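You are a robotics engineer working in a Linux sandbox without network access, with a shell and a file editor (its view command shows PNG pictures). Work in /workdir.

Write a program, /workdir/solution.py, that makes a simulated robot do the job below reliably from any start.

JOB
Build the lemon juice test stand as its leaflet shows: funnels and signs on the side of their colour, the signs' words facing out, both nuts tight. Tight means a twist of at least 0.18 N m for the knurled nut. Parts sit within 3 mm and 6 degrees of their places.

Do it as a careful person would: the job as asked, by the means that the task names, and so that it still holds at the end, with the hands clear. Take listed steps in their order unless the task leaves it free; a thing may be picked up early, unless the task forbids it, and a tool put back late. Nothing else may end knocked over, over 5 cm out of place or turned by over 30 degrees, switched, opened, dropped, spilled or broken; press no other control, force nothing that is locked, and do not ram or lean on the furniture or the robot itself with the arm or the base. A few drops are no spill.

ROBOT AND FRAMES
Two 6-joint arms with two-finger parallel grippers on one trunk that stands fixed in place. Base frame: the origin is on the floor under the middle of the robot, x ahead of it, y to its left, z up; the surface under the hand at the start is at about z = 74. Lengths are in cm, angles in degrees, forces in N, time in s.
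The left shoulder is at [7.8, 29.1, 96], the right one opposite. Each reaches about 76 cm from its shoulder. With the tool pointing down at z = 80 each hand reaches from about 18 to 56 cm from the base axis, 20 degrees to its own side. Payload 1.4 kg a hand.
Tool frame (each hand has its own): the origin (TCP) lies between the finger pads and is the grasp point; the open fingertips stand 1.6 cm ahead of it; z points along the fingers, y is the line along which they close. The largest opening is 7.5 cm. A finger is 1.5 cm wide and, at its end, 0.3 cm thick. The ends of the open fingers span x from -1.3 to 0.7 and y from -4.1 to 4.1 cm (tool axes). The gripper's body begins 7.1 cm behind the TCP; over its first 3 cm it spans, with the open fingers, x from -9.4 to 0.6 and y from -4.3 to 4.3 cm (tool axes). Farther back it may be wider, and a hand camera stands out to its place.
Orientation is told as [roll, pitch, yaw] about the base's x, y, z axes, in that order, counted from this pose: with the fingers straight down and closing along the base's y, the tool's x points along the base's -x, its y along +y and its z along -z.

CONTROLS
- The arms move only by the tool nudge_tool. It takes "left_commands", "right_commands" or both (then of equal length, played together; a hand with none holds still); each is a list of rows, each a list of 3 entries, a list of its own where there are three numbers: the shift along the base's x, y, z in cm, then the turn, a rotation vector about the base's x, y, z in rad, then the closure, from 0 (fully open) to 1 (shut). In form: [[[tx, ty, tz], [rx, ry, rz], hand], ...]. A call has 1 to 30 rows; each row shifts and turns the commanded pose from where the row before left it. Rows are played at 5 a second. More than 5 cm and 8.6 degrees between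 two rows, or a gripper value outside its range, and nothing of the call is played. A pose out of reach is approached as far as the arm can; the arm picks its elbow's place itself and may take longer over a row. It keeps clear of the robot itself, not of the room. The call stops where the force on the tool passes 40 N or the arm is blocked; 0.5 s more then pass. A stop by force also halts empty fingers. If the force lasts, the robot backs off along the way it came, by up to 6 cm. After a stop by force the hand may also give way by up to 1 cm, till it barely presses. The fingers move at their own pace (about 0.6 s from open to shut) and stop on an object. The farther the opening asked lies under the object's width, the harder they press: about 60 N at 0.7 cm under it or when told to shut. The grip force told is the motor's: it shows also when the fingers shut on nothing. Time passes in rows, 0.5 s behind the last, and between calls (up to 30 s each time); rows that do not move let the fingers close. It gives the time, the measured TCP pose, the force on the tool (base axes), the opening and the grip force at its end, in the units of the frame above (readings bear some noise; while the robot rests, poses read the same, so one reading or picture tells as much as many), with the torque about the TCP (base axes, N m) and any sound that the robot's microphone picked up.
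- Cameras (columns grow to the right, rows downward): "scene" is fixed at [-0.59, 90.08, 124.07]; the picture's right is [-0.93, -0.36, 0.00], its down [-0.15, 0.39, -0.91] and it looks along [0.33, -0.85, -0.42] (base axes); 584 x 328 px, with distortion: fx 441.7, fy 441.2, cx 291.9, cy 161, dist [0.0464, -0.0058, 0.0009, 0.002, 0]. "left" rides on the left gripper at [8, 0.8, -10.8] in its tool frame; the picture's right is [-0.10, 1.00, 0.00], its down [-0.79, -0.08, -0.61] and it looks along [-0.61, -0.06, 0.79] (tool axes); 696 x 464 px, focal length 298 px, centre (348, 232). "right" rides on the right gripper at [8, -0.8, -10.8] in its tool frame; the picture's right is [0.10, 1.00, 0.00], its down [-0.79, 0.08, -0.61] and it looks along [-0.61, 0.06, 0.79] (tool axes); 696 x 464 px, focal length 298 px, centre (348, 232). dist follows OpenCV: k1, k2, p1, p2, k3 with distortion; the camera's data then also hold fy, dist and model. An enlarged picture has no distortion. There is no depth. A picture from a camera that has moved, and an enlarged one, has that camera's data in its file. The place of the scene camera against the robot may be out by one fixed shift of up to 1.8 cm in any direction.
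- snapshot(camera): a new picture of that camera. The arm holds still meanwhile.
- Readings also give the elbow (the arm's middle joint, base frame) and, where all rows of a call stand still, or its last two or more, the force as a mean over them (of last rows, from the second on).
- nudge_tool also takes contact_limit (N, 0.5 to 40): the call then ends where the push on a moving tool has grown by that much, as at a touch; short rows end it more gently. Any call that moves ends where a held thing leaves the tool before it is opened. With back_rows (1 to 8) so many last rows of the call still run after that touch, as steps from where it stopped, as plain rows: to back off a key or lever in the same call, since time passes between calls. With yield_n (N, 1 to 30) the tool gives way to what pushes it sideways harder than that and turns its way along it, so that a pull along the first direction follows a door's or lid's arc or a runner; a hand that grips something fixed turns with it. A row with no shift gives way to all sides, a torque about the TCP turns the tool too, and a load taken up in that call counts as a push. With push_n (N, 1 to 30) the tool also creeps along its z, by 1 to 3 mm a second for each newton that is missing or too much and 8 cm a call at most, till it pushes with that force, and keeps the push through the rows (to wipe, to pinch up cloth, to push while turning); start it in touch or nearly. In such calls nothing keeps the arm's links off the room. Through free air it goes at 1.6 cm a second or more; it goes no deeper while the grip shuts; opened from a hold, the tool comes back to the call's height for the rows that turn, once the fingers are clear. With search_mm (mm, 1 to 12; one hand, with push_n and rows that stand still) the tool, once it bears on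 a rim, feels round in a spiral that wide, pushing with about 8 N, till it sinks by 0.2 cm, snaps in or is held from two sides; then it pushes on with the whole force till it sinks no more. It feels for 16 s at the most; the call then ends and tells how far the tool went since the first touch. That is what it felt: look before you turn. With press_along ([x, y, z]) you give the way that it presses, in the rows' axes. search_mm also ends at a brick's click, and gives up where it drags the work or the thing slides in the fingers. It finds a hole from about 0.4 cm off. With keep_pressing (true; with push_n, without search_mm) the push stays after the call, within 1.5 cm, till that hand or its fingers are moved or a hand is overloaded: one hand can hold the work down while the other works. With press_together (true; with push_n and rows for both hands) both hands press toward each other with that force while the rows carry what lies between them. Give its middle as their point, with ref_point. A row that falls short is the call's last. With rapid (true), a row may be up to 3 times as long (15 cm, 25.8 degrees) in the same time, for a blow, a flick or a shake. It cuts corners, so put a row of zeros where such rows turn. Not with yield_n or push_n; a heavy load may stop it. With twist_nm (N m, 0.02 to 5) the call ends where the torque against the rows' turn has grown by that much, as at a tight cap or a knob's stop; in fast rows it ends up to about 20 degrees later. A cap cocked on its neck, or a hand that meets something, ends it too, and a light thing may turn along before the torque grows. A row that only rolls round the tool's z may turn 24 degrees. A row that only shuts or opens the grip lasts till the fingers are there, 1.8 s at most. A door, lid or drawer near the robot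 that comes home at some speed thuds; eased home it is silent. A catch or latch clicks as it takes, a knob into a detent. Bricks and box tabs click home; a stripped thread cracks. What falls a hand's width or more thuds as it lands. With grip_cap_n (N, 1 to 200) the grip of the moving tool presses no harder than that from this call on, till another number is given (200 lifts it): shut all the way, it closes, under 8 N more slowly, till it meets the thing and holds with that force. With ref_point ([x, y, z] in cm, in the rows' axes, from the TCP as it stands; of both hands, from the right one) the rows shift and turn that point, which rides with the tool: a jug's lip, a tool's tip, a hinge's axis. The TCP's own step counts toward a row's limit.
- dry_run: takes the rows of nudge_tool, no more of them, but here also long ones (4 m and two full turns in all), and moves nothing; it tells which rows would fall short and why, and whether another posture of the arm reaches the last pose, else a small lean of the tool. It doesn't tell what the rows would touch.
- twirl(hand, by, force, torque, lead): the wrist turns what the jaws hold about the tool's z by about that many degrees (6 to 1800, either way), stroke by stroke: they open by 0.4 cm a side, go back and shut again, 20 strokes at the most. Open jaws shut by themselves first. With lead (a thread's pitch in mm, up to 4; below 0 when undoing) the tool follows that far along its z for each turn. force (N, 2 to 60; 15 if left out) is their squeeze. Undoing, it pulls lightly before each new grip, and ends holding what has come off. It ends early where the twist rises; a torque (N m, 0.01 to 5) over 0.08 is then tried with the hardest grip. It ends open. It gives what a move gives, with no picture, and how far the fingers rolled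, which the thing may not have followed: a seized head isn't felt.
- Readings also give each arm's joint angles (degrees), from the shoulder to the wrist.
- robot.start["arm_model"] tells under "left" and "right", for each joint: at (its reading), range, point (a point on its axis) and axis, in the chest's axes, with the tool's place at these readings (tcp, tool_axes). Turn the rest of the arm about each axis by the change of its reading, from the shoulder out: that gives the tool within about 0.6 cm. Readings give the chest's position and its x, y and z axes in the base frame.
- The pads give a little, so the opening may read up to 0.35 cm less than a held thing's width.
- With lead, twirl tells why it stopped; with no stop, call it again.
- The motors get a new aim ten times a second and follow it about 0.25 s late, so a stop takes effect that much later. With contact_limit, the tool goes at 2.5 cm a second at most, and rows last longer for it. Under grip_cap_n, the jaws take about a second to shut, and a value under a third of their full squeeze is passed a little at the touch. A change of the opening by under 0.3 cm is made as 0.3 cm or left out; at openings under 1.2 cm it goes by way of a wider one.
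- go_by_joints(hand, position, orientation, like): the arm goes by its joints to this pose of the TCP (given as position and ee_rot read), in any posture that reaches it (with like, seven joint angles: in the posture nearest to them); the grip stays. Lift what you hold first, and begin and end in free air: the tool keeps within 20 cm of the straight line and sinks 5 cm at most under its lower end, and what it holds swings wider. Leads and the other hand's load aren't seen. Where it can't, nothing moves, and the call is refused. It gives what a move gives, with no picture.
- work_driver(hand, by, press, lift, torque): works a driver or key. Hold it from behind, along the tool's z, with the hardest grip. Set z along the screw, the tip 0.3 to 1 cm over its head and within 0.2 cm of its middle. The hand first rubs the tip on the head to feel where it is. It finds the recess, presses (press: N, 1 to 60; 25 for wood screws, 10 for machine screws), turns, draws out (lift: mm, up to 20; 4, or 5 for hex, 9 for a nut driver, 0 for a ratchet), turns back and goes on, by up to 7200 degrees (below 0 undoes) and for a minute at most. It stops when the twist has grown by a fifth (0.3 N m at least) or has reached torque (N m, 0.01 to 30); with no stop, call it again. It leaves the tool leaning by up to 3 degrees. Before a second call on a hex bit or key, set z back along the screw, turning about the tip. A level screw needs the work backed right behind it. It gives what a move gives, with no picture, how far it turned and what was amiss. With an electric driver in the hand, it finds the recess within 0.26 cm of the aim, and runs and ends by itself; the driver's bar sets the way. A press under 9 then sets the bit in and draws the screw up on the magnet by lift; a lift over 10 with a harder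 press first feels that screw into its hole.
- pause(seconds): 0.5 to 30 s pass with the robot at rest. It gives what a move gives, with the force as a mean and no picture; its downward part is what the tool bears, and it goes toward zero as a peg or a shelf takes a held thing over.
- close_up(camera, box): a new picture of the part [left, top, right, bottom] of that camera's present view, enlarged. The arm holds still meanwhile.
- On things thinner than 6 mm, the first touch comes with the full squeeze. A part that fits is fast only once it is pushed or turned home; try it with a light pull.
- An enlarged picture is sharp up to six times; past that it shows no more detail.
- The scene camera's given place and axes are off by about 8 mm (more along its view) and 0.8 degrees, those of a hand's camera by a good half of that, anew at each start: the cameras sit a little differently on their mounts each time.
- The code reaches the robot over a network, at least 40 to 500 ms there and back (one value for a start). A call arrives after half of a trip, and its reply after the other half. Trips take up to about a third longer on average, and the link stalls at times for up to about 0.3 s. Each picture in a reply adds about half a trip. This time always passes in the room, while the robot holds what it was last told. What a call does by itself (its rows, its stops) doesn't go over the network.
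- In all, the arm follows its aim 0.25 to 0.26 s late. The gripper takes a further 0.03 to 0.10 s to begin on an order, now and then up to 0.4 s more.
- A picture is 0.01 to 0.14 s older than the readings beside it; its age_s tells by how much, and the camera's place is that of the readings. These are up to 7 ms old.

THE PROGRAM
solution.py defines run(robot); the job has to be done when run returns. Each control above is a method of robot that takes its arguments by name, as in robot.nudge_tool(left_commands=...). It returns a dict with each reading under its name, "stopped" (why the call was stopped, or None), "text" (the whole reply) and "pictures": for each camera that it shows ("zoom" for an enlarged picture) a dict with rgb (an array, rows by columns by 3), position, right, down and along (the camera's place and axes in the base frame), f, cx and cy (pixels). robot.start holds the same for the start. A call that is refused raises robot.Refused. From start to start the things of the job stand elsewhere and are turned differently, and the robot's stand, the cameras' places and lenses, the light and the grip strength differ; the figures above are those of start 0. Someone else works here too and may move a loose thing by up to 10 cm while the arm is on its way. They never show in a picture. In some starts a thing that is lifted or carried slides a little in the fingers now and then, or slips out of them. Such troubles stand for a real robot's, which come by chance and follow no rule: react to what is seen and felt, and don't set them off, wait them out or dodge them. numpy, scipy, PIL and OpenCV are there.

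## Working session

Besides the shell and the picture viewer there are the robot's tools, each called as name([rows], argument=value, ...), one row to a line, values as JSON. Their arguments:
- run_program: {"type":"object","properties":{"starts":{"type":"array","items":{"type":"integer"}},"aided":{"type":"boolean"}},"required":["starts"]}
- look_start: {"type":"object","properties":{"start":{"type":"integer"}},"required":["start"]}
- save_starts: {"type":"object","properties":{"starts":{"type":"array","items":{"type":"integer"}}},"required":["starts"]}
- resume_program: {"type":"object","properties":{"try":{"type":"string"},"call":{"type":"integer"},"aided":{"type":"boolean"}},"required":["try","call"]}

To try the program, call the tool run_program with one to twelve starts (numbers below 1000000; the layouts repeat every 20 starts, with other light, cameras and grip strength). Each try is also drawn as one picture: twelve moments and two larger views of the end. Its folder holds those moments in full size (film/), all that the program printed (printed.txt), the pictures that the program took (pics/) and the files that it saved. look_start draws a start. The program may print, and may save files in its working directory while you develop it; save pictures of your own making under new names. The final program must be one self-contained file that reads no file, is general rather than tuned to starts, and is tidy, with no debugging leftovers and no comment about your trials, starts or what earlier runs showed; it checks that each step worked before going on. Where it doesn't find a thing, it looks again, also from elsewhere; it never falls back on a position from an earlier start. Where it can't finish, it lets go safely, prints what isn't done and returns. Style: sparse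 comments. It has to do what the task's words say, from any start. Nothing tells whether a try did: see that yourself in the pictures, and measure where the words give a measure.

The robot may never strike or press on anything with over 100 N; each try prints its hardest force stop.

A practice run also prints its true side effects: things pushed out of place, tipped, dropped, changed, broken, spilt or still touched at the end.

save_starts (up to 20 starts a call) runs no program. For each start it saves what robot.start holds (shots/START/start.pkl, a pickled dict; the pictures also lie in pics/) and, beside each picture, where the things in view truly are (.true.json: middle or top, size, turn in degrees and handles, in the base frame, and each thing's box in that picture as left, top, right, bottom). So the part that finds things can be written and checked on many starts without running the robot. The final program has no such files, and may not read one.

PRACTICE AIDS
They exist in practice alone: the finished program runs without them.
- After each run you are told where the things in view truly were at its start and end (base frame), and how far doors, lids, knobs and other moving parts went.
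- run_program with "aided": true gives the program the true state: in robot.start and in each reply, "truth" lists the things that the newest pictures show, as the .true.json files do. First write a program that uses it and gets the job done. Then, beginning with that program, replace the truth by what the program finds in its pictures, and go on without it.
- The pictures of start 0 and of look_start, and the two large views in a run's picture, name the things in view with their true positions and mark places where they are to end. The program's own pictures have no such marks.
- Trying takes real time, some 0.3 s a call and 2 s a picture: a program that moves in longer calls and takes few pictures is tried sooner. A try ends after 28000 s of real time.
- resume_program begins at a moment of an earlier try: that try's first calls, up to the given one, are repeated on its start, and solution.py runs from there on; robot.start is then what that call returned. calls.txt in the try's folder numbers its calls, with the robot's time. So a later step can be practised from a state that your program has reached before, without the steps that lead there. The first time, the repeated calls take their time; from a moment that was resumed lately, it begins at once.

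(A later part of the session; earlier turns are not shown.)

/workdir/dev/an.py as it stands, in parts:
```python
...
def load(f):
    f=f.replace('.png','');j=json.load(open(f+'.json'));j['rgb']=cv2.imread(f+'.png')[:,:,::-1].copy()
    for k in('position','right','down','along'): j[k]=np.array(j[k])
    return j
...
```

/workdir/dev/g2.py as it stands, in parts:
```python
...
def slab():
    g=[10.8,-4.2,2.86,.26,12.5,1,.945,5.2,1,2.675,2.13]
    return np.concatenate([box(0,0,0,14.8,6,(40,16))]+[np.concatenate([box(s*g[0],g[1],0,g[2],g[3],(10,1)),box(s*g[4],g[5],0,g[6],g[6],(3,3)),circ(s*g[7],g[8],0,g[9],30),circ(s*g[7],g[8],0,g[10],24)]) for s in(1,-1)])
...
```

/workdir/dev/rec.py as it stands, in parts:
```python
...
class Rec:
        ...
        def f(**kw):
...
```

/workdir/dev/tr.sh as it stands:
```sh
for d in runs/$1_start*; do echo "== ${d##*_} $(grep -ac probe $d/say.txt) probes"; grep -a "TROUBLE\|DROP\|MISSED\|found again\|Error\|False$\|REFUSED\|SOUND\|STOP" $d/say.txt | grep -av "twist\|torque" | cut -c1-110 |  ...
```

run_program(starts=[164,165,166,167,168,169,170,171,172,173,174,175])

```text
start 164: the program ran to its end; ended at 1683 s after 898 calls; force stops 0; side effects: none; picture: runs/055_start164/film.png
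truly, at the start (base frame, cm): marble slab middle [50.4, 0.3, 75.1], turned -88.0 degrees; funnel bridge middle [34.8, 7.8, 74.6], turned -79.0 degrees; square post middle [56.1, 37.6, 81.4], turned -88.0 degrees; test glass middle [40.4, 38.7, 77.8], turned 7.0 degrees; blue sign middle [50.6, 29.3, 77.7], turned -88.0 degrees; blue funnel middle [60.9, -40.3, 76.7], turned 150.0 degrees; pip sieve middle [36.3, -16.1, 75.6], turned -70.0 degrees; reamer cone middle [25.4, -11.9, 76.7], turned -121.0 degrees; square post middle [56.4, 30.4, 81.4], turned -88.0 degrees; test glass middle [28.2, 39.3, 77.8], turned 68.0 degrees; red sign middle [50.2, 38.1, 77.7], turned -88.0 degrees; red funnel middle [49.3, -21.5, 76.7], turned -84.0 degrees; pip sieve middle [41.3, -35.0, 75.6], turned 161.0 degrees; reamer cone middle [25.7, -29.8, 76.7], turned -123.0 degrees; knurled nut middle [39.2, 31.6, 74.8], turned 21.0 degrees; knurled nut middle [23.2, -1.8, 74.8], turned -147.0 degrees
truly, at the end (base frame, cm): marble slab middle [50.4, 0.3, 75.1], turned -88.0 degrees; funnel bridge middle [51.3, 0.3, 87.0], turned -88.0 degrees; square post middle [50.8, 12.8, 81.6], turned -89.0 degrees; test glass middle [51.5, -4.8, 79.3], turned -51.0 degrees; blue sign middle [45.7, 11.0, 77.5], turned -88.0 degrees; blue funnel middle [50.1, 5.5, 87.9], turned -87.0 degrees; pip sieve middle [51.3, -4.9, 91.2], turned -87.0 degrees; reamer cone middle [51.4, -4.9, 92.7], turned -177.0 degrees; square post middle [51.9, -12.1, 81.6], turned -179.0 degrees; test glass middle [51.1, 5.5, 79.3], turned -18.0 degrees; red sign middle [46.6, -10.7, 77.5], turned -88.0 degrees; red funnel middle [50.5, -5.0, 87.9], turned -87.0 degrees; pip sieve middle [51.1, 5.5, 91.2],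 turned -87.0 degrees; reamer cone middle [51.1, 5.6, 92.7], turned -86.0 degrees; knurled nut middle [50.8, 12.8, 88.4], turned -136.0 degrees; knurled nut middle [51.9, -12.1, 88.4], turned -92.0 degrees
The stand is built.

start 165: the program ran to its end; ended at 2526 s after 1243 calls; force stops 0; side effects: none; picture: runs/055_start165/film.png
truly, at the start (base frame, cm): marble slab middle [58.4, -1.2, 75.1], turned -77.0 degrees; funnel bridge middle [42.0, 1.2, 74.6], turned -96.0 degrees; square post middle [68.4, 31.9, 81.4], turned -90.0 degrees; test glass middle [38.9, 27.7, 77.8], turned -57.0 degrees; blue sign middle [62.7, 23.9, 77.7], turned -90.0 degrees; blue funnel middle [69.6, -43.0, 76.7], turned 81.0 degrees; pip sieve middle [42.1, -44.8, 75.6], turned -159.0 degrees; reamer cone middle [38.9, -30.5, 76.7], turned 129.0 degrees; square post middle [68.5, 24.7, 81.4], turned -90.0 degrees; test glass middle [51.0, 35.8, 77.8], turned 174.0 degrees; red sign middle [62.6, 32.7, 77.7], turned -90.0 degrees; red funnel middle [61.9, -24.5, 76.7], turned -83.0 degrees; pip sieve middle [48.9, -25.7, 75.6], turned 3.0 degrees; reamer cone middle [54.1, -50.5, 76.7], turned -141.0 degrees; knurled nut middle [45.3, 22.8, 74.8], turned -81.0 degrees; knurled nut middle [33.7, 12.4, 74.8], turned -95.0 degrees
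truly, at the end (base frame, cm): marble slab middle [58.4, -1.2, 75.1], turned -77.0 degrees; funnel bridge middle [59.3, -1.0, 87.0], turned -77.0 degrees; square post middle [56.7, 11.3, 81.6], turned -170.0 degrees; test glass middle [60.6, -6.1, 79.3], turned -91.0 degrees; blue sign middle [52.0, 8.5, 77.5], turned -77.0 degrees; blue funnel middle [57.2, 3.9, 87.9], turned -78.0 degrees; pip sieve middle [58.0, 4.1, 91.2], turned -166.0 degrees; reamer cone middle [60.5, -5.9, 92.7], turned -167.0 degrees; square post middle [62.1, -13.2, 81.6], turned -169.0 degrees; test glass middle [58.2, 4.1, 79.3], turned 155.0 degrees; red sign middle [56.6, -12.7, 77.5], turned -78.0 degrees; red funnel middle [59.5, -6.2, 87.9], turned -77.0 degrees; pip sieve middle [60.4, -5.9, 91.2], turned 13.0 degrees; reamer cone middle [58.0, 4.1, 92.7], turned -76.0 degrees; knurled nut middle [56.7, 11.3, 88.4], turned -127.0 degrees; knurled nut middle [62.1, -13.2, 88.4], turned -178.0 degrees
The stand is built.

start 166: the program ran to its end; ended at 1730 s after 887 calls; force stops 0; side effects: none; picture: runs/055_start166/film.png
truly, at the start (base frame, cm): marble slab middle [47.3, -4.6, 75.1], turned -95.0 degrees; funnel bridge middle [32.9, -5.1, 74.6], turned -99.0 degrees; square post middle [55.6, 24.4, 81.4], turned -103.0 degrees; test glass middle [23.8, 6.8, 77.8], turned 177.0 degrees; blue sign middle [48.1, 17.9, 77.7], turned -103.0 degrees; blue funnel middle [51.6, -39.6, 76.7], turned -171.0 degrees; pip sieve middle [34.2, -29.4, 75.6], turned -32.0 degrees; reamer cone middle [22.3, -10.5, 76.7], turned 155.0 degrees; square post middle [54.0, 17.4, 81.4], turned -103.0 degrees; test glass middle [31.9, 26.6, 77.8], turned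 -8.0 degrees; red sign middle [50.1, 26.5, 77.7], turned -103.0 degrees; red funnel middle [51.5, -27.2, 76.7], turned -93.0 degrees; pip sieve middle [28.2, -47.7, 75.6], turned -142.0 degrees; reamer cone middle [40.0, -40.9, 76.7], turned 64.0 degrees; knurled nut middle [38.0, 17.3, 74.8], turned -160.0 degrees; knurled nut middle [28.3, 18.2, 74.8], turned 131.0 degrees
truly, at the end (base frame, cm): marble slab middle [47.3, -4.6, 75.1], turned -95.0 degrees; funnel bridge middle [48.3, -4.6, 87.0], turned -95.0 degrees; square post middle [49.4, 7.8, 81.6], turned -97.0 degrees; test glass middle [47.8, -9.9, 79.3], turned 142.0 degrees; blue sign middle [44.1, 6.5, 77.5], turned -95.0 degrees; blue funnel middle [47.9, 0.8, 87.9], turned -95.0 degrees; pip sieve middle [48.0, -9.7, 91.2], turned -4.0 degrees; reamer cone middle [47.9, -9.7, 92.7], turned 86.0 degrees; square post middle [47.3, -17.1, 81.6], turned 173.0 degrees; test glass middle [48.7, 0.6, 79.3], turned -28.0 degrees; red sign middle [42.3, -14.9, 77.5], turned -95.0 degrees; red funnel middle [47.0, -9.6, 87.9], turned -94.0 degrees; pip sieve middle [48.9, 0.7, 91.2], turned -5.0 degrees; reamer cone middle [48.9, 0.7, 92.7], turned 85.0 degrees; knurled nut middle [47.3, -17.1, 88.4], turned -144.0 degrees; knurled nut middle [49.4, 7.8, 88.4], turned 103.0 degrees
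truly, parts that move: right fridge door turns from 0 (shut) to 100 (open) degrees: 0 at the start, 0 to 0 on the way, 0 at the end
The stand is built.

start 167: the program ran to its end; ended at 2249 s after 1006 calls; force stops 0; side effects: none; picture: runs/055_start167/film.png
truly, at the start (base frame, cm): marble slab middle [54.9, 2.7, 75.1], turned -75.0 degrees; funnel bridge middle [36.5, 1.5, 74.6], turned -91.0 degrees; square post middle [60.2, 32.2, 81.4], turned -94.0 degrees; test glass middle [32.3, 22.5, 77.8], turned -73.0 degrees; blue sign middle [53.9, 24.7, 77.7], turned -94.0 degrees; blue funnel middle [75.3, -34.0, 76.7], turned -168.0 degrees; pip sieve middle [39.6, -19.6, 75.6], turned 176.0 degrees; reamer cone middle [25.8, -27.3, 76.7], turned 147.0 degrees; square post middle [59.8, 25.1, 81.4], turned -94.0 degrees; test glass middle [42.4, 34.1, 77.8], turned -138.0 degrees; red sign middle [54.5, 33.4, 77.7], turned -94.0 degrees; red funnel middle [55.6, -21.5, 76.7], turned 173.0 degrees; pip sieve middle [51.0, -34.0, 75.6], turned 165.0 degrees; reamer cone middle [36.8, -44.2, 76.7], turned -48.0 degrees; knurled nut middle [43.3, 43.3, 74.8], turned -138.0 degrees; knurled nut middle [26.7, 12.0, 74.8], turned -108.0 degrees
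truly, at the end (base frame, cm): marble slab middle [54.9, 2.7, 75.1], turned -75.0 degrees; funnel bridge middle [55.8, 3.0, 87.0], turned -75.0 degrees; square post middle [52.7, 15.1, 81.6], turned -78.0 degrees; test glass middle [57.2, -2.1, 79.3], turned -57.0 degrees; blue sign middle [48.1, 12.0, 77.5], turned -75.0 degrees; blue funnel middle [53.5, 7.7, 87.9], turned -72.0 degrees; pip sieve middle [57.1, -1.8, 91.2], turned -164.0 degrees; reamer cone middle [57.2, -1.8, 92.7], turned -164.0 degrees; square post middle [59.1, -9.1, 81.6], turned -167.0 degrees; test glass middle [54.5, 7.9, 79.3], turned 178.0 degrees; red sign middle [53.6, -8.8, 77.5], turned -75.0 degrees; red funnel middle [56.3, -2.2, 87.9], turned -74.0 degrees; pip sieve middle [54.4, 7.9, 91.2], turned -164.0 degrees; reamer cone middle [54.5, 8.0, 92.7], turned 16.0 degrees; knurled nut middle [52.7, 15.1, 88.4], turned -11.0 degrees; knurled nut middle [59.1, -9.1, 88.4], turned 159.0 degrees
The stand is built.

start 168: the program ran to its end; ended at 1998 s after 941 calls; force stops 0; side effects: none; picture: runs/055_start168/film.png
truly, at the start (base frame, cm): marble slab middle [52.3, 8.3, 75.1], turned 99.0 degrees; funnel bridge middle [34.4, -13.3, 74.6], turned -86.0 degrees; square post middle [60.2, 44.1, 81.4], turned -70.0 degrees; test glass middle [36.0, 23.8, 77.8], turned -20.0 degrees; blue sign middle [57.4, 34.6, 77.7], turned -70.0 degrees; blue funnel middle [61.4, -30.3, 76.7], turned -100.0 degrees; pip sieve middle [48.9, -15.7, 75.6], turned -67.0 degrees; reamer cone middle [54.3, -40.4, 76.7], turned 140.0 degrees; square post middle [62.6, 37.3, 81.4], turned -70.0 degrees; test glass middle [75.6, 30.8, 77.8], turned 94.0 degrees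; red sign middle [54.4, 42.9, 77.7], turned -70.0 degrees; red funnel middle [61.6, -15.5, 76.7], turned -93.0 degrees; pip sieve middle [48.5, -28.7, 75.6], turned -90.0 degrees; reamer cone middle [72.0, -26.9, 76.7], turned -92.0 degrees; knurled nut middle [45.0, 47.9, 74.8], turned -156.0 degrees; knurled nut middle [35.5, 30.9, 74.8], turned 5.0 degrees
truly, at the end (base frame, cm): marble slab middle [52.3, 8.3, 75.1], turned 99.0 degrees; funnel bridge middle [51.3, 8.1, 87.0], turned -81.0 degrees; square post middle [53.1, -4.2, 81.6], turned -84.0 degrees; test glass middle [50.4, 13.4, 79.3], turned -26.0 degrees; blue sign middle [58.1, -1.8, 77.5], turned 99.0 degrees; blue funnel middle [53.0, 3.0, 87.9], turned 99.0 degrees; pip sieve middle [50.4, 13.3, 91.2], turned 8.0 degrees; reamer cone middle [52.2, 2.9, 92.7], turned -172.0 degrees; square post middle [49.4, 20.5, 81.6], turned -83.0 degrees; test glass middle [52.1, 3.0, 79.3], turned 58.0 degrees; red sign middle [54.8, 19.7, 77.5], turned 99.0 degrees; red funnel middle [51.4, 13.3, 87.9], turned 98.0 degrees; pip sieve middle [52.1, 2.9, 91.2], turned -82.0 degrees; reamer cone middle [50.4, 13.2, 92.7], turned -82.0 degrees; knurled nut middle [53.1, -4.2, 88.4], turned 102.0 degrees; knurled nut middle [49.4, 20.5, 88.4], turned 40.0 degrees
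The stand is built.

start 169: the program ran to its end; ended at 1947 s after 909 calls; force stops 0; side effects: none; picture: runs/055_start169/film.png
truly, at the start (base frame, cm): marble slab middle [55.0, 8.3, 75.1], turned -81.0 degrees; funnel bridge middle [39.3, 5.6, 74.6], turned -97.0 degrees; square post middle [55.7, 37.7, 81.4], turned -90.0 degrees; test glass middle [38.8, 44.4, 77.8], turned 39.0 degrees; blue sign middle [49.9, 29.7, 77.7], turned -90.0 degrees; blue funnel middle [59.5, -37.7, 76.7], turned 129.0 degrees; pip sieve middle [41.3, -17.3, 75.6], turned -75.0 degrees; reamer cone middle [28.9, -10.3, 76.7], turned 172.0 degrees; square post middle [55.7, 30.5, 81.4], turned -90.0 degrees; test glass middle [32.5, 25.1, 77.8], turned 109.0 degrees; red sign middle [49.9, 38.5, 77.7], turned -90.0 degrees; red funnel middle [57.1, -14.4, 76.7], turned -80.0 degrees; pip sieve middle [40.6, -28.9, 75.6], turned -97.0 degrees; reamer cone middle [29.9, -20.4, 76.7], turned -113.0 degrees; knurled nut middle [38.7, 28.6, 74.8], turned 49.0 degrees; knurled nut middle [28.1, 11.5, 74.8], turned -154.0 degrees
truly, at the end (base frame, cm): marble slab middle [55.0, 8.3, 75.1], turned -81.0 degrees; funnel bridge middle [56.0, 8.4, 87.0], turned -81.0 degrees; square post middle [54.1, 20.7, 81.6], turned -84.0 degrees; test glass middle [55.2, 13.6, 79.3], turned -13.0 degrees; blue sign middle [49.3, 18.2, 77.5], turned -81.0 degrees; blue funnel middle [54.4, 13.3, 87.9], turned -82.0 degrees; pip sieve middle [56.9, 3.2, 91.2], turned 7.0 degrees; reamer cone middle [56.9, 3.3, 92.7], turned -173.0 degrees; square post middle [57.8, -3.9, 81.6], turned -174.0 degrees; test glass middle [56.8, 3.2, 79.3], turned 38.0 degrees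; red sign middle [52.4, -3.0, 77.5], turned -82.0 degrees; red funnel middle [55.9, 3.1, 87.9], turned -82.0 degrees; pip sieve middle [55.4, 13.5, 91.2], turned 8.0 degrees; reamer cone middle [55.4, 13.4, 92.7], turned -82.0 degrees; knurled nut middle [54.1, 20.7, 88.4], turned -132.0 degrees; knurled nut middle [57.9, -3.9, 88.4], turned 119.0 degrees
The stand is built.

start 170: the program ran to its end; ended at 2028 s after 1015 calls; force stops 0; side effects: none; picture: runs/055_start170/film.png
truly, at the start (base frame, cm): marble slab middle [55.4, 12.6, 75.1], turned -96.0 degrees; funnel bridge middle [38.5, 13.2, 74.6], turned 94.0 degrees; square post middle [53.4, 42.4, 81.4], turned -93.0 degrees; test glass middle [49.1, 60.0, 77.8], turned 72.0 degrees; blue sign middle [47.1, 34.8, 77.7], turned -93.0 degrees; blue funnel middle [64.6, -23.1, 76.7], turned -64.0 degrees; pip sieve middle [51.2, -21.3, 75.6], turned 90.0 degrees; reamer cone middle [29.6, -13.3, 76.7], turned 4.0 degrees; square post middle [52.9, 35.2, 81.4], turned -93.0 degrees; test glass middle [65.9, 41.0, 77.8], turned 42.0 degrees; red sign middle [47.6, 43.6, 77.7], turned -93.0 degrees; red funnel middle [58.6, -9.8, 76.7], turned 106.0 degrees; pip sieve middle [40.3, -31.7, 75.6], turned -96.0 degrees; reamer cone middle [37.7, -19.7, 76.7], turned 82.0 degrees; knurled nut middle [29.2, 27.1, 74.8], turned 174.0 degrees; knurled nut middle [52.5, 50.9, 74.8], turned -13.0 degrees
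truly, at the end (base frame, cm): marble slab middle [55.4, 12.6, 75.1], turned -96.0 degrees; funnel bridge middle [56.4, 12.4, 87.0], turned 84.0 degrees; square post middle [57.7, 24.9, 81.6], turned -99.0 degrees; test glass middle [56.9, 17.7, 79.3], turned -25.0 degrees; blue sign middle [52.4, 23.8, 77.5], turned -96.0 degrees; blue funnel middle [56.1, 17.8, 87.9], turned -95.0 degrees; pip sieve middle [56.0, 7.2, 91.2], turned 174.0 degrees; reamer cone middle [57.1, 17.8, 92.7], turned 84.0 degrees; square post middle [55.1, 0.0, 81.6], turned -98.0 degrees; test glass middle [55.8, 7.4, 79.3], turned -41.0 degrees; red sign middle [50.1, 2.2, 77.5], turned -96.0 degrees; red funnel middle [55.0, 7.3, 87.9], turned -95.0 degrees; pip sieve middle [57.0, 17.8, 91.2], turned -6.0 degrees; reamer cone middle [56.0, 7.2, 92.7], turned 84.0 degrees; knurled nut middle [55.1, 0.0, 88.4], turned 167.0 degrees; knurled nut middle [57.7, 24.9, 88.4], turned -82.0 degrees
The stand is built.

start 171: the program ran to its end; ended at 2284 s after 1120 calls; force stops 0; side effects: none; picture: runs/055_start171/film.png
truly, at the start (base frame, cm): marble slab middle [58.0, -1.2, 75.1], turned 80.0 degrees; funnel bridge middle [41.0, 0.0, 74.6], turned -95.0 degrees; square post middle [61.7, 33.3, 81.4], turned -93.0 degrees; test glass middle [30.5, -6.9, 77.8], turned -15.0 degrees; blue sign middle [55.5, 25.6, 77.7], turned -93.0 degrees; blue funnel middle [71.3, -45.9, 76.7], turned 121.0 degrees; pip sieve middle [50.5, -24.3, 75.6], turned -109.0 degrees; reamer cone middle [31.7, -15.3, 76.7], turned -78.0 degrees; square post middle [61.3, 26.1, 81.4], turned -93.0 degrees; test glass middle [76.3, 28.4, 77.8], turned -35.0 degrees;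 red sign middle [55.9, 34.4, 77.7], turned -93.0 degrees; red funnel middle [65.0, -30.8, 76.7], turned 86.0 degrees; pip sieve middle [45.6, -47.4, 75.6], turned 3.0 degrees; reamer cone middle [37.8, -30.0, 76.7], turned 153.0 degrees; knurled nut middle [41.1, 17.7, 74.8], turned -1.0 degrees; knurled nut middle [39.2, 35.1, 74.8], turned 98.0 degrees
truly, at the end (base frame, cm): marble slab middle [58.0, -1.2, 75.1], turned 80.0 degrees; funnel bridge middle [57.1, -0.9, 87.0], turned -100.0 degrees; square post middle [54.8, -13.3, 81.6], turned -102.0 degrees; test glass middle [57.8, 4.1, 79.3], turned 21.0 degrees; blue sign middle [60.2, -12.5, 77.5], turned 80.0 degrees; blue funnel middle [57.2, -6.2, 87.9], turned 77.0 degrees; pip sieve middle [58.1, 4.2, 91.2], turned -9.0 degrees; reamer cone middle [58.1, 4.1, 92.7], turned -9.0 degrees; square post middle [59.1, 11.3, 81.6], turned -102.0 degrees; test glass middle [56.0, -6.2, 79.3], turned -73.0 degrees; red sign middle [64.0, 8.7, 77.5], turned 80.0 degrees; red funnel middle [58.9, 4.1, 87.9], turned 83.0 degrees; pip sieve middle [56.3, -6.0, 91.2], turned -10.0 degrees; reamer cone middle [56.4, -6.0, 92.7], turned 170.0 degrees; knurled nut middle [59.1, 11.3, 88.4], turned -22.0 degrees; knurled nut middle [54.8, -13.3, 88.4], turned 42.0 degrees
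The stand is built.

start 172: the program ran to its end; ended at 1986 s after 1044 calls; force stops 0; side effects: none; picture: runs/055_start172/film.png
truly, at the start (base frame, cm): marble slab middle [53.2, -4.1, 75.1], turned -82.0 degrees; funnel bridge middle [40.1, -5.6, 74.6], turned -90.0 degrees; square post middle [53.8, 27.1, 81.4], turned -79.0 degrees; test glass middle [68.5, 37.6, 77.8], turned -29.0 degrees; blue sign middle [49.6, 18.1, 77.7], turned -79.0 degrees; blue funnel middle [72.2, -43.9, 76.7], turned 67.0 degrees; pip sieve middle [50.3, -40.0, 75.6], turned -23.0 degrees; reamer cone middle [31.5, -8.8, 76.7], turned -2.0 degrees; square post middle [55.2, 20.0, 81.4], turned -79.0 degrees; test glass middle [50.0, 38.3, 77.8], turned 62.0 degrees; red sign middle [48.0, 26.8, 77.7], turned -79.0 degrees; red funnel middle [64.6, -30.0, 76.7], turned -109.0 degrees; pip sieve middle [37.3, -43.4, 75.6], turned 157.0 degrees; reamer cone middle [36.9, -25.3, 76.7], turned 122.0 degrees; knurled nut middle [41.0, 12.9, 74.8], turned -76.0 degrees; knurled nut middle [38.1, 18.8, 74.8], turned -146.0 degrees
truly, at the end (base frame, cm): marble slab middle [53.2, -4.1, 75.1], turned -82.0 degrees; funnel bridge middle [54.2, -4.0, 87.0], turned -82.0 degrees; square post middle [52.5, 8.3, 81.6], turned -84.0 degrees; test glass middle [53.4, 1.2, 79.3], turned -67.0 degrees; blue sign middle [47.5, 6.0, 77.5], turned -82.0 degrees; blue funnel middle [52.6, 0.9, 87.9], turned -81.0 degrees; pip sieve middle [55.1, -9.0, 91.2], turned 8.0 degrees; reamer cone middle [55.1, -9.0, 92.7], turned 8.0 degrees; square post middle [55.9, -16.3, 81.6], turned -174.0 degrees; test glass middle [54.9, -9.2, 79.3], turned 10.0 degrees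; red sign middle [50.6, -15.4, 77.5], turned -82.0 degrees; red funnel middle [54.1, -9.2, 87.9], turned -82.0 degrees; pip sieve middle [53.6, 1.0, 91.2], turned -172.0 degrees; reamer cone middle [53.6, 1.0, 92.7], turned -172.0 degrees; knurled nut middle [55.9, -16.3, 88.4], turned -140.0 degrees; knurled nut middle [52.5, 8.3, 88.4], turned 49.0 degrees
The stand is built.

start 173: the program ran to its end; ended at 2400 s after 1263 calls; force stops 0; side effects: none; picture: runs/055_start173/film.png
truly, at the start (base frame, cm): marble slab middle [63.7, 3.2, 75.1], turned 94.0 degrees; funnel bridge middle [47.8, 8.5, 74.6], turned -77.0 degrees; square post middle [65.9, 32.9, 81.4], turned -93.0 degrees; test glass middle [42.6, 30.6, 77.8], turned 28.0 degrees; blue sign middle [59.7, 25.2, 77.7], turned -93.0 degrees; blue funnel middle [68.9, -35.6, 76.7], turned 107.0 degrees; pip sieve middle [52.6, -24.9, 75.6], turned -69.0 degrees; reamer cone middle [45.6, -13.4, 76.7], turned -91.0 degrees; square post middle [65.5, 25.7, 81.4], turned -93.0 degrees; test glass middle [52.3, 35.1, 77.8], turned -139.0 degrees; red sign middle [60.1, 34.0, 77.7], turned -93.0 degrees; red funnel middle [67.7, -22.1, 76.7], turned 124.0 degrees; pip sieve middle [52.7, -43.4, 75.6], turned 151.0 degrees; reamer cone middle [35.3, -4.6, 76.7], turned -138.0 degrees; knurled nut middle [52.6, 27.6, 74.8], turned -127.0 degrees; knurled nut middle [42.7, 43.1, 74.8], turned -141.0 degrees
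truly, at the end (base frame, cm): marble slab middle [63.7, 3.3, 75.1], turned 94.0 degrees; funnel bridge middle [62.7, 3.1, 87.0], turned -87.0 degrees; square post middle [63.5, -9.3, 81.6], turned -179.0 degrees; test glass middle [63.1, -2.0, 79.3], turned 1.0 degrees; blue sign middle [68.6, -7.3, 77.5], turned 94.0 degrees; blue funnel middle [63.9, -2.1, 87.9], turned 91.0 degrees; pip sieve middle [62.6, 8.3, 91.2], turned 4.0 degrees; reamer cone middle [62.6, 8.3, 92.7], turned 4.0 degrees; square post middle [61.9, 15.7, 81.6], turned -89.0 degrees; test glass middle [62.3, 8.4, 79.3], turned -165.0 degrees; red sign middle [67.3, 14.3, 77.5], turned 94.0 degrees; red funnel middle [63.4, 8.3, 87.9], turned 92.0 degrees; pip sieve middle [62.9, -2.1, 91.2], turned -176.0 degrees; reamer cone middle [62.9, -2.1, 92.7], turned -176.0 degrees; knurled nut middle [61.9, 15.7, 88.4], turned -170.0 degrees; knurled nut middle [63.5, -9.3, 88.4], turned 109.0 degrees
The stand is built.

start 174: the program ran to its end; ended at 1621 s after 833 calls; force stops 0; side effects: none; picture: runs/055_start174/film.png
truly, at the start (base frame, cm): marble slab middle [41.5, -2.4, 75.1], turned -91.0 degrees; funnel bridge middle [30.5, -3.7, 74.6], turned -90.0 degrees; square post middle [51.6, 30.0, 81.4], turned -99.0 degrees; test glass middle [26.0, 15.2, 77.8], turned -179.0 degrees; blue sign middle [44.6, 23.1, 77.7], turned -99.0 degrees; blue funnel middle [61.3, -40.5, 76.7], turned 179.0 degrees; pip sieve middle [34.5, -25.9, 75.6], turned -113.0 degrees; reamer cone middle [54.2, -5.6, 76.7], turned 87.0 degrees; square post middle [50.5, 22.9, 81.4], turned -99.0 degrees; test glass middle [29.4, 34.8, 77.8], turned -97.0 degrees; red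 sign middle [46.1, 31.8, 77.7], turned -99.0 degrees; red funnel middle [50.6, -26.9, 76.7], turned 89.0 degrees; pip sieve middle [33.4, -46.8, 75.6], turned 117.0 degrees; reamer cone middle [22.9, -10.4, 76.7], turned -73.0 degrees; knurled nut middle [29.5, 22.9, 74.8], turned -105.0 degrees; knurled nut middle [44.5, 44.1, 74.8], turned -76.0 degrees
truly, at the end (base frame, cm): marble slab middle [41.5, -2.4, 75.1], turned -91.0 degrees; funnel bridge middle [42.5, -2.4, 87.0], turned -91.0 degrees; square post middle [42.8, 10.0, 81.6], turned -93.0 degrees; test glass middle [42.4, -7.5, 79.3], turned -166.0 degrees; blue sign middle [37.6, 8.5, 77.5], turned -91.0 degrees; blue funnel middle [41.8, 2.9, 87.9], turned -90.0 degrees; pip sieve middle [42.5, -7.6, 91.2], turned -93.0 degrees; reamer cone middle [42.6, -7.6, 92.7], turned 88.0 degrees; square post middle [42.3, -14.8, 81.6], turned -93.0 degrees; test glass middle [42.6, 2.9, 79.3], turned -144.0 degrees; red sign middle [37.1, -13.0, 77.5], turned -92.0 degrees; red funnel middle [41.6, -7.6, 87.9], turned -89.0 degrees; pip sieve middle [42.8, 2.9, 91.2], turned 178.0 degrees; reamer cone middle [42.8, 2.8, 92.7], turned -92.0 degrees; knurled nut middle [42.3, -14.8, 88.4], turned 70.0 degrees; knurled nut middle [42.8, 10.0, 88.4], turned 180.0 degrees
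The stand is built.

start 175: the program ran to its end; ended at 2101 s after 1099 calls; force stops 0; side effects: none; picture: runs/055_start175/film.png
truly, at the start (base frame, cm): marble slab middle [58.6, -1.8, 75.1], turned -90.0 degrees; funnel bridge middle [38.8, -3.0, 74.6], turned -91.0 degrees; square post middle [64.9, 31.2, 81.4], turned -98.0 degrees; test glass middle [41.4, 31.2, 77.8], turned 77.0 degrees; blue sign middle [58.1, 24.0, 77.7], turned -98.0 degrees; blue funnel middle [65.4, -44.0, 76.7], turned -26.0 degrees; pip sieve middle [47.1, -26.5, 75.6], turned -74.0 degrees; reamer cone middle [35.6, -28.9, 76.7], turned -111.0 degrees; square post middle [64.0, 24.0, 81.4], turned -98.0 degrees; test glass middle [51.6, 27.7, 77.8], turned -79.0 degrees; red sign middle [59.3, 32.8, 77.7], turned -98.0 degrees; red funnel middle [62.8, -26.6, 76.7], turned 96.0 degrees; pip sieve middle [45.3, -40.5, 75.6], turned 86.0 degrees; reamer cone middle [35.1, -38.7, 76.7], turned -136.0 degrees; knurled nut middle [45.1, -6.9, 74.8], turned 65.0 degrees; knurled nut middle [31.0, -5.6, 74.8], turned -174.0 degrees
truly, at the end (base frame, cm): marble slab middle [58.6, -1.8, 75.1], turned -90.0 degrees; funnel bridge middle [59.6, -1.9, 87.0], turned -89.0 degrees; square post middle [59.6, 10.7, 81.6], turned -92.0 degrees; test glass middle [59.6, 3.3, 79.3], turned 45.0 degrees; blue sign middle [54.4, 8.9, 77.5], turned -90.0 degrees; blue funnel middle [58.7, 3.3, 87.9], turned -91.0 degrees; pip sieve middle [59.8, -7.0, 91.2], turned -91.0 degrees; reamer cone middle [59.8, -6.9, 92.7], turned -91.0 degrees; square post middle [59.7, -14.4, 81.6], turned 178.0 degrees; test glass middle [59.6, -7.1, 79.3], turned -122.0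 degrees; red sign middle [54.2, -12.7, 77.5], turned -90.0 degrees; red funnel middle [58.8, -7.0, 87.9], turned -89.0 degrees; pip sieve middle [59.7, 3.3, 91.2], turned 179.0 degrees; reamer cone middle [59.7, 3.3, 92.7], turned -1.0 degrees; knurled nut middle [59.7, -14.4, 88.4], turned 18.0 degrees; knurled nut middle [59.6, 10.7, 88.4], turned -172.0 degrees
The stand is built.
```

```bash
cd /workdir && cat > dev/q3.py <<'E'
# true offsets (base axes, mm) from the slab's nominal places at each checkpoint
import pickle,glob,sys,numpy as np
tot={}
for d in sum([sorted(glob.glob(f'runs/{int(a):03d}_start*')) for a in sys.argv[1:]],[]):
    L=pickle.load(open(d+'/log.pkl','rb'));cks={int(f.split('ck_')[1][:4]):f.split('_')[-1][:-4] for f in glob.glob(d+'/ck_*')};last={};slab=None;out=[]
    for c,l in enumerate(L):
        for t in (l and l[2].get('truth')) or []:
            if 'slab' in t['name']: slab=t
            k={87.0:'B',87.9:'F',91.2:'S',92.7:'C'}.get(t['centre'][2])
            if slab and k:
                a=np.radians(slab['yaw']);R=np.array([[np.cos(a),-np.sin(a)],[np.sin(a),np.cos(a)]]);p=np.array(t['centre'][:2])
                if k=='F': b=np.radians(t['yaw']);p=p+.93*np.array([-np.sin(b),np.cos(b)])
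                s=0 if k=='B' else np.sign((R.T@(p-slab['centre'][:2]))[0]);last[k,s]=10*(p-slab['centre'][:2]-R@[5.2*s,1])
        n=cks.get(c,'')
        if n[:4] in('funn','siev','cone'):
            s=int(n.lstrip('funelsivco'));out.append(n+' '+' '.join(f'{k}{last[k,s][0]:+.1f},{last[k,s][1]:+.1f}' for k in 'FSC' if (k,s) in last))
            for k in 'FSC':
                if (k,s) in last: tot.setdefault((n[:4],k),[]).append(np.hypot(*last[k,s]))
    if out and '-q' not in sys.argv: print(d[5:],'B',last.get(('B',0),np.zeros(2)).round(1),' | '.join(o for o in out if o[0]!='f'))
for k,v in tot.items(): print(k,len(v),np.round([np.mean(v),np.max(v)],2))
E
python3 dev/q3.py 52; grep -a -A20 "^[0-9.]* [0-9]* \(sieve\|cone\) \[('seat" runs/052_start15[678]/say.txt | grep -a "seat\|probe\|down\|seen\|wiggle" | cut -c22-120
```

```text
052_start156 B [0.  0.5] sieve1 F+0.6,-0.3 S+1.3,+0.4 | sieve-1 F+1.0,-1.0 S+1.7,-0.5 | cone1 F+0.6,+0.7 S+0.3,+1.4 C+1.3,+1.4 | cone-1 F+0.0,+0.0 S-1.3,+0.5 C-1.3,+0.5
052_start157 B [ 0.  -1.1] sieve1 F-1.2,-1.1 S-0.4,+0.7 | sieve-1 F-0.2,-0.7 S+1.5,-0.9 | cone1 F-1.2,+0.0 S-0.4,+0.7 C-1.4,+0.7 | cone-1 F-0.2,-0.7 S-0.5,-0.9 C-0.5,-0.9
052_start158 B [ 0.  -0.8] sieve1 F+0.2,+0.2 S+1.9,+0.2 | sieve-1 F+0.4,-0.1 S+1.1,+0.2 | cone1 F+0.2,+0.2 S+0.9,+0.2 C+1.9,+1.2 | cone-1 F+0.4,-0.1 S+0.1,+0.2 C+0.1,+1.2
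052_start159 B [-1.   1.1] sieve1 F-0.2,+1.9 S+0.5,+1.9 | sieve-1 F-0.2,+0.1 S+1.6,+0.3 | cone1 F-0.2,+0.9 S+0.5,+0.9 C+0.5,+1.9 | cone-1 F-0.2,+1.1 S+0.6,+1.3 C+1.6,+1.3
052_start161 B [ 0.  -0.5] sieve1 F+0.6,-0.1 S+1.3,-0.6 C+3.3,+1.4 | sieve-1 F+1.0,-1.0 S+1.7,-0.5 | cone1 F+0.6,-0.1 S+0.3,-0.6 C+0.3,-0.6 | cone-1 F+0.0,-1.0 S-0.3,-1.5 C-0.3,-2.5
052_start162 B [ 0.  -0.3] sieve1 F+0.9,+1.1 S+0.7,+1.6 | sieve-1 F-0.3,-0.8 S+0.4,-1.2 | cone1 F-0.1,+0.1 S-0.3,+0.6 C-1.3,+1.6 | cone-1 F-0.3,-0.8 S+0.4,-1.2 C+0.4,-1.2
052_start163 B [-0.7  0.6] sieve1 F+0.7,+0.3 S+1.7,+0.0 | sieve-1 F-0.1,+1.4 S+0.9,+1.1 C+2.9,+2.1 | cone1 F+0.7,+0.4 S+1.7,+1.0 C+1.7,+1.0 | cone-1 F-0.1,+1.4 S+0.9,+2.1 C+0.9,+2.1
('funn', 'F') 14 [1.06 1.79]
('funn', 'S') 4 [42.66 70.71]
('siev', 'F') 14 [0.98 1.92]
('siev', 'S') 14 [1.55 2.  ]
('cone', 'F') 14 [0.74 1.38]
('cone', 'S') 14 [1.19 2.3 ]
('cone', 'C') 14 [1.72 2.47]
('siev', 'C') 2 [3.58 3.58]
.txt:1549.9 728 sieve [('seat', 'left', 27, [50.95,  6.18]))]
.txt-    probe 1.0 [-0.04  0.02  0.63  0.14  0.62  0.06]
.txt-    wiggle [-0.08  0.03  0.2   0.23  0.88  0.05]
.txt-    down [ 0.1  -0.05  0.18  0.03  0.43  0.08]
.txt-    seen [-0.1   0.06  0.07 -0.3   0.47 -0.01] 0.0
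.txt-1583.9 748 sieve [('pick', 'right', 7, [ 34.73, -30.84])), ('table', 'right', 7, [34. , -6.5])
.txt:1637.5 776 sieve [('seat', 'left', 20, [50.53, 16.55]))]
.txt-    probe 1.0 [-0.02 -0.    0.45 -0.25  0.7   0.21]
.txt-    down [ 0.09  0.03  0.17 -0.25  0.51 -0.07]
.txt-    seen [-0.1   0.01  0.11 -0.23  0.43 -0.09] 0.0
.txt-1675.8 800 cone [('pick', 'right', 42, [22.61,  3.78])), ('seat', 'right', 42, [50.64,  6.24])
.txt:1700.1 810 cone [('seat', 'right', 41, [50.64,  6.24]))]
.txt-1719.7 815 cone [('table', 'right', 41, [35.5, -0.5])), ('pick', 'left', 28, [35.5, -0.5])), (
.txt-1742.5 824 cone [('pick', 'left', 28, [35.44, -0.08])), ('seat', 'left', 28, [50.64,  6.24]))]
.txt:1764.9 834 cone [('seat', 'left', 28, [50.64,  6.24]))]
.txt-    probe 2.8 [ 0.01  0.01  2.32 -0.09  0.62  0.35]
.txt-    down [-0.03  0.05  0.03 -0.25  0.29  0.01]
.txt-    seen [ 0.    0.    0.03 -0.13  0.39 -0.03] 0.0
.txt-1794.4 853 cone [('pick', 'left', 21, [ 24.06, -19.33])), ('seat', 'left', 21, [50.21, 16.56])
.txt:1811.1 862 cone [('seat', 'left', 20, [50.21, 16.56]))]
.txt:1828.0 867 cone [('seat', 'left', 20, [50.21, 16.56]))]
.txt-    probe 2.8 [ 0.04  0.    2.56 -0.09  0.51  0.09]
.txt-    wiggle [-0.38  0.15  1.59  0.35  2.14  0.09]
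.txt-    down [-0.2   0.15  0.06  0.27  1.84  0.13]
.txt-    seen [-0.13  0.06  0.01  0.32  1.61  0.05] 0.0
.txt:1492.8 755 sieve [('seat', 'right', 28, [53.03, -6.55]))]
.txt:1563.2 781 sieve [('seat', 'right', 41, [53.03, -6.55]))]
.txt:1639.2 806 sieve [('seat', 'right', 42, [53.03, -6.55]))]
.txt-    probe 1.0 [-0.09  0.04  0.37  0.09  1.08  0.04]
.txt-    down [ 0.06 -0.05  0.11 -0.11  0.82 -0.18]
.txt-    seen [-0.02 -0.07  0.02 -0.13  0.78 -0.17] 0.0
.txt-1668.8 827 sieve [('pick', 'right', 49, [ 41.81, -43.97])), ('seat', 'right', 49, [53.78,  3.6
.txt:1685.3 837 sieve [('seat', 'right', 49, [53.78,  3.67]))]
.txt-    probe 1.0 [ 0.01 -0.05  0.56 -0.24  0.49 -0.07]
.txt-    down [ 0.04 -0.03  0.11 -0.16  0.42 -0.07]
.txt-    seen [-0.09 -0.02  0.11 -0.17  0.4  -0.07] 0.0
.txt-1717.5 859 cone [('pick', 'right', 28, [ 30.02, -21.19])), ('seat', 'right', 28, [52.72, -6.63
.txt:1733.9 868 cone [('seat', 'right', 28, [52.72, -6.63]))]
.txt-1746.2 872 cone [('table', 'right', 28, [ 41. , -22.5])), ('pick', 'right', 28, [ 41. , -22.5]
.txt-1766.7 881 cone [('pick', 'right', 28, [ 41.14, -22.39])), ('seat', 'right', 28, [52.72, -6.63
.txt:1779.5 890 cone [('seat', 'right', 29, [52.72, -6.63]))]
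.txt-    probe 2.8 [-0.01  0.04  1.88 -0.58  1.72 -0.03]
.txt-    down [ 0.03  0.08  0.23 -0.39  1.35 -0.02]
.txt-    seen [-0.1  -0.03  0.01 -0.72  1.34  0.03] 0.0
.txt-1820.1 919 cone [('pick', 'right', 42, [ 55.6 , -48.37])), ('seat', 'right', 42, [53.81,  3.69
.txt:1834.9 928 cone [('seat', 'right', 42, [53.81,  3.69]))]
.txt:1850.1 933 cone [('seat', 'right', 42, [53.81,  3.69]))]
.txt-    probe 2.8 [ 0.04  0.05  2.53 -0.7  -0.07  0.13]
.txt-    wiggle [-0.48 -0.19  0.9  -1.82  1.9   0.3 ]
.txt-    down [-0.21 -0.03  0.08 -1.26  1.31 -0.16]
.txt-    seen [-0.04 -0.04  0.08 -1.2   1.27 -0.16] 0.0
.txt:1529.9 743 sieve [('seat', 'right', 28, [49.34, -3.11]))]
.txt-    probe 1.0 [ 0.03 -0.05  0.47 -0.58  0.27 -0.03]
.txt-    down [ 0.09  0.05  0.23 -0.42  0.04  0.01]
.txt-    seen [-0.07  0.01  0.15 -0.19 -0.    0.02] 0.0
.txt-1561.1 763 sieve [('pick', 'right', 49, [ 41.5 , -40.56])), ('seat', 'right', 49, [49.63,  7.2
.txt:1583.4 776 sieve [('seat', 'right', 49, [49.63,  7.27]))]
.txt-    probe 1.0 [-0.02 -0.03  0.44 -0.64  0.15 -0.38]
.txt-    down [-0.03  0.08  0.11 -0.54  0.14  0.01]
.txt-    seen [-0.11  0.02  0.09 -0.5   0.13  0.  ] 0.0
.txt-1616.4 796 cone [('pick', 'right', 28, [ 27.86, -15.3 ])), ('seat', 'right', 28, [49.4 , -3.11
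.txt:1634.6 805 cone [('seat', 'right', 28, [49.4 , -3.11]))]
.txt:1648.6 809 cone [('seat', 'right', 28, [49.4 , -3.11]))]
.txt-    probe 2.8 [-0.01 -0.02  2.25 -0.36  0.76 -0.34]
.txt-    down [-0.03  0.01  0.02 -0.17  0.61  0.27]
.txt-    seen [-0.01  0.02  0.03 -0.4   0.66  0.29] 0.0
.txt-1679.2 825 cone [('pick', 'right', 42, [ 45.99, -31.06])), ('seat', 'right', 42, [49.51,  7.31
.txt:1696.9 834 cone [('seat', 'right', 42, [49.51,  7.31]))]
.txt:1712.9 839 cone [('seat', 'right', 42, [49.51,  7.31]))]
.txt-    probe 2.8 [-0.07 -0.03  2.34  0.03  0.98 -0.5 ]
.txt-    down [-0.11  0.04  0.05  0.4   0.68  0.01]
.txt-    seen [-0.03  0.05  0.03  0.31  0.69 -0.06] 0.0
```

```bash
cd /workdir && ls && wc -l src/*.py && sh dev/tr.sh 055 | head -80
```

```text
dev
kin0.py
lay.py
mk.py
mont.py
pics
plot.py
runs
shots
show.py
solution.py
src
start0
v
   162 src/a_geom.py
   320 src/b_arm.py
   215 src/c_shapes.py
   182 src/d_vision.py
   150 src/e_room.py
   104 src/f_calib.py
   289 src/g_find.py
   314 src/h_plan.py
    87 src/i_survey.py
   459 src/j_hands.py
   277 src/k_job.py
  2559 total
== start164 16 probes
      1    MISSED 0.04
== start165 18 probes
      1    STOP 911 stopped in row 26 (left hand): the held thing left the tool; the commanded pose is now the measure
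      2     TROUBLE the bridge can't be made out
== start166 15 probes
      1     TROUBLE the nut is not where it was
      1     found again nut 0.98 [42.37 25.63 74.88] 0
== start167 15 probes
== start168 15 probes
      1     TROUBLE the sieve is not where it was
      1     found again sieve 1.31 [ 48.43 -15.35  75.52] 0
== start169 15 probes
      1     TROUBLE the glass is not where it was
      1     found again glass 1.21 [33.57 34.59 77.68] 0
== start170 18 probes
== start171 19 probes
== start172 16 probes
      1     TROUBLE the nut is not where it was
      1     found again nut 1.15 [46.21 12.34 74.82] 0
      1    STOP 359 stopped in row 18 (left hand): the held thing left the tool; the commanded pose is now the measure
      1     DROP nut [38.95 -4.   76.19]
      1     TROUBLE the nut has slipped out
      1     found again nut 1.24 [39.15 -2.52 74.94] 0
== start173 15 probes
      1    STOP 1020 stopped in row 8 (right hand): the held thing left the tool; the commanded pose is now the measur
      1     DROP blue funnel [ 68.3  -36.    78.72]
      1     TROUBLE the blue funnel has slipped out
      1     found again blue funnel 1.13 [ 73.01 -39.7   76.73] 58
== start174 15 probes
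      1     TROUBLE the nut is not where it was
      1     found again nut 1.34 [36.26 48.37 75.08] 0
== start175 16 probes
      1     TROUBLE the glass is not where it was
      1     found again glass 1.28 [35.63 38.   77.67] 0
```

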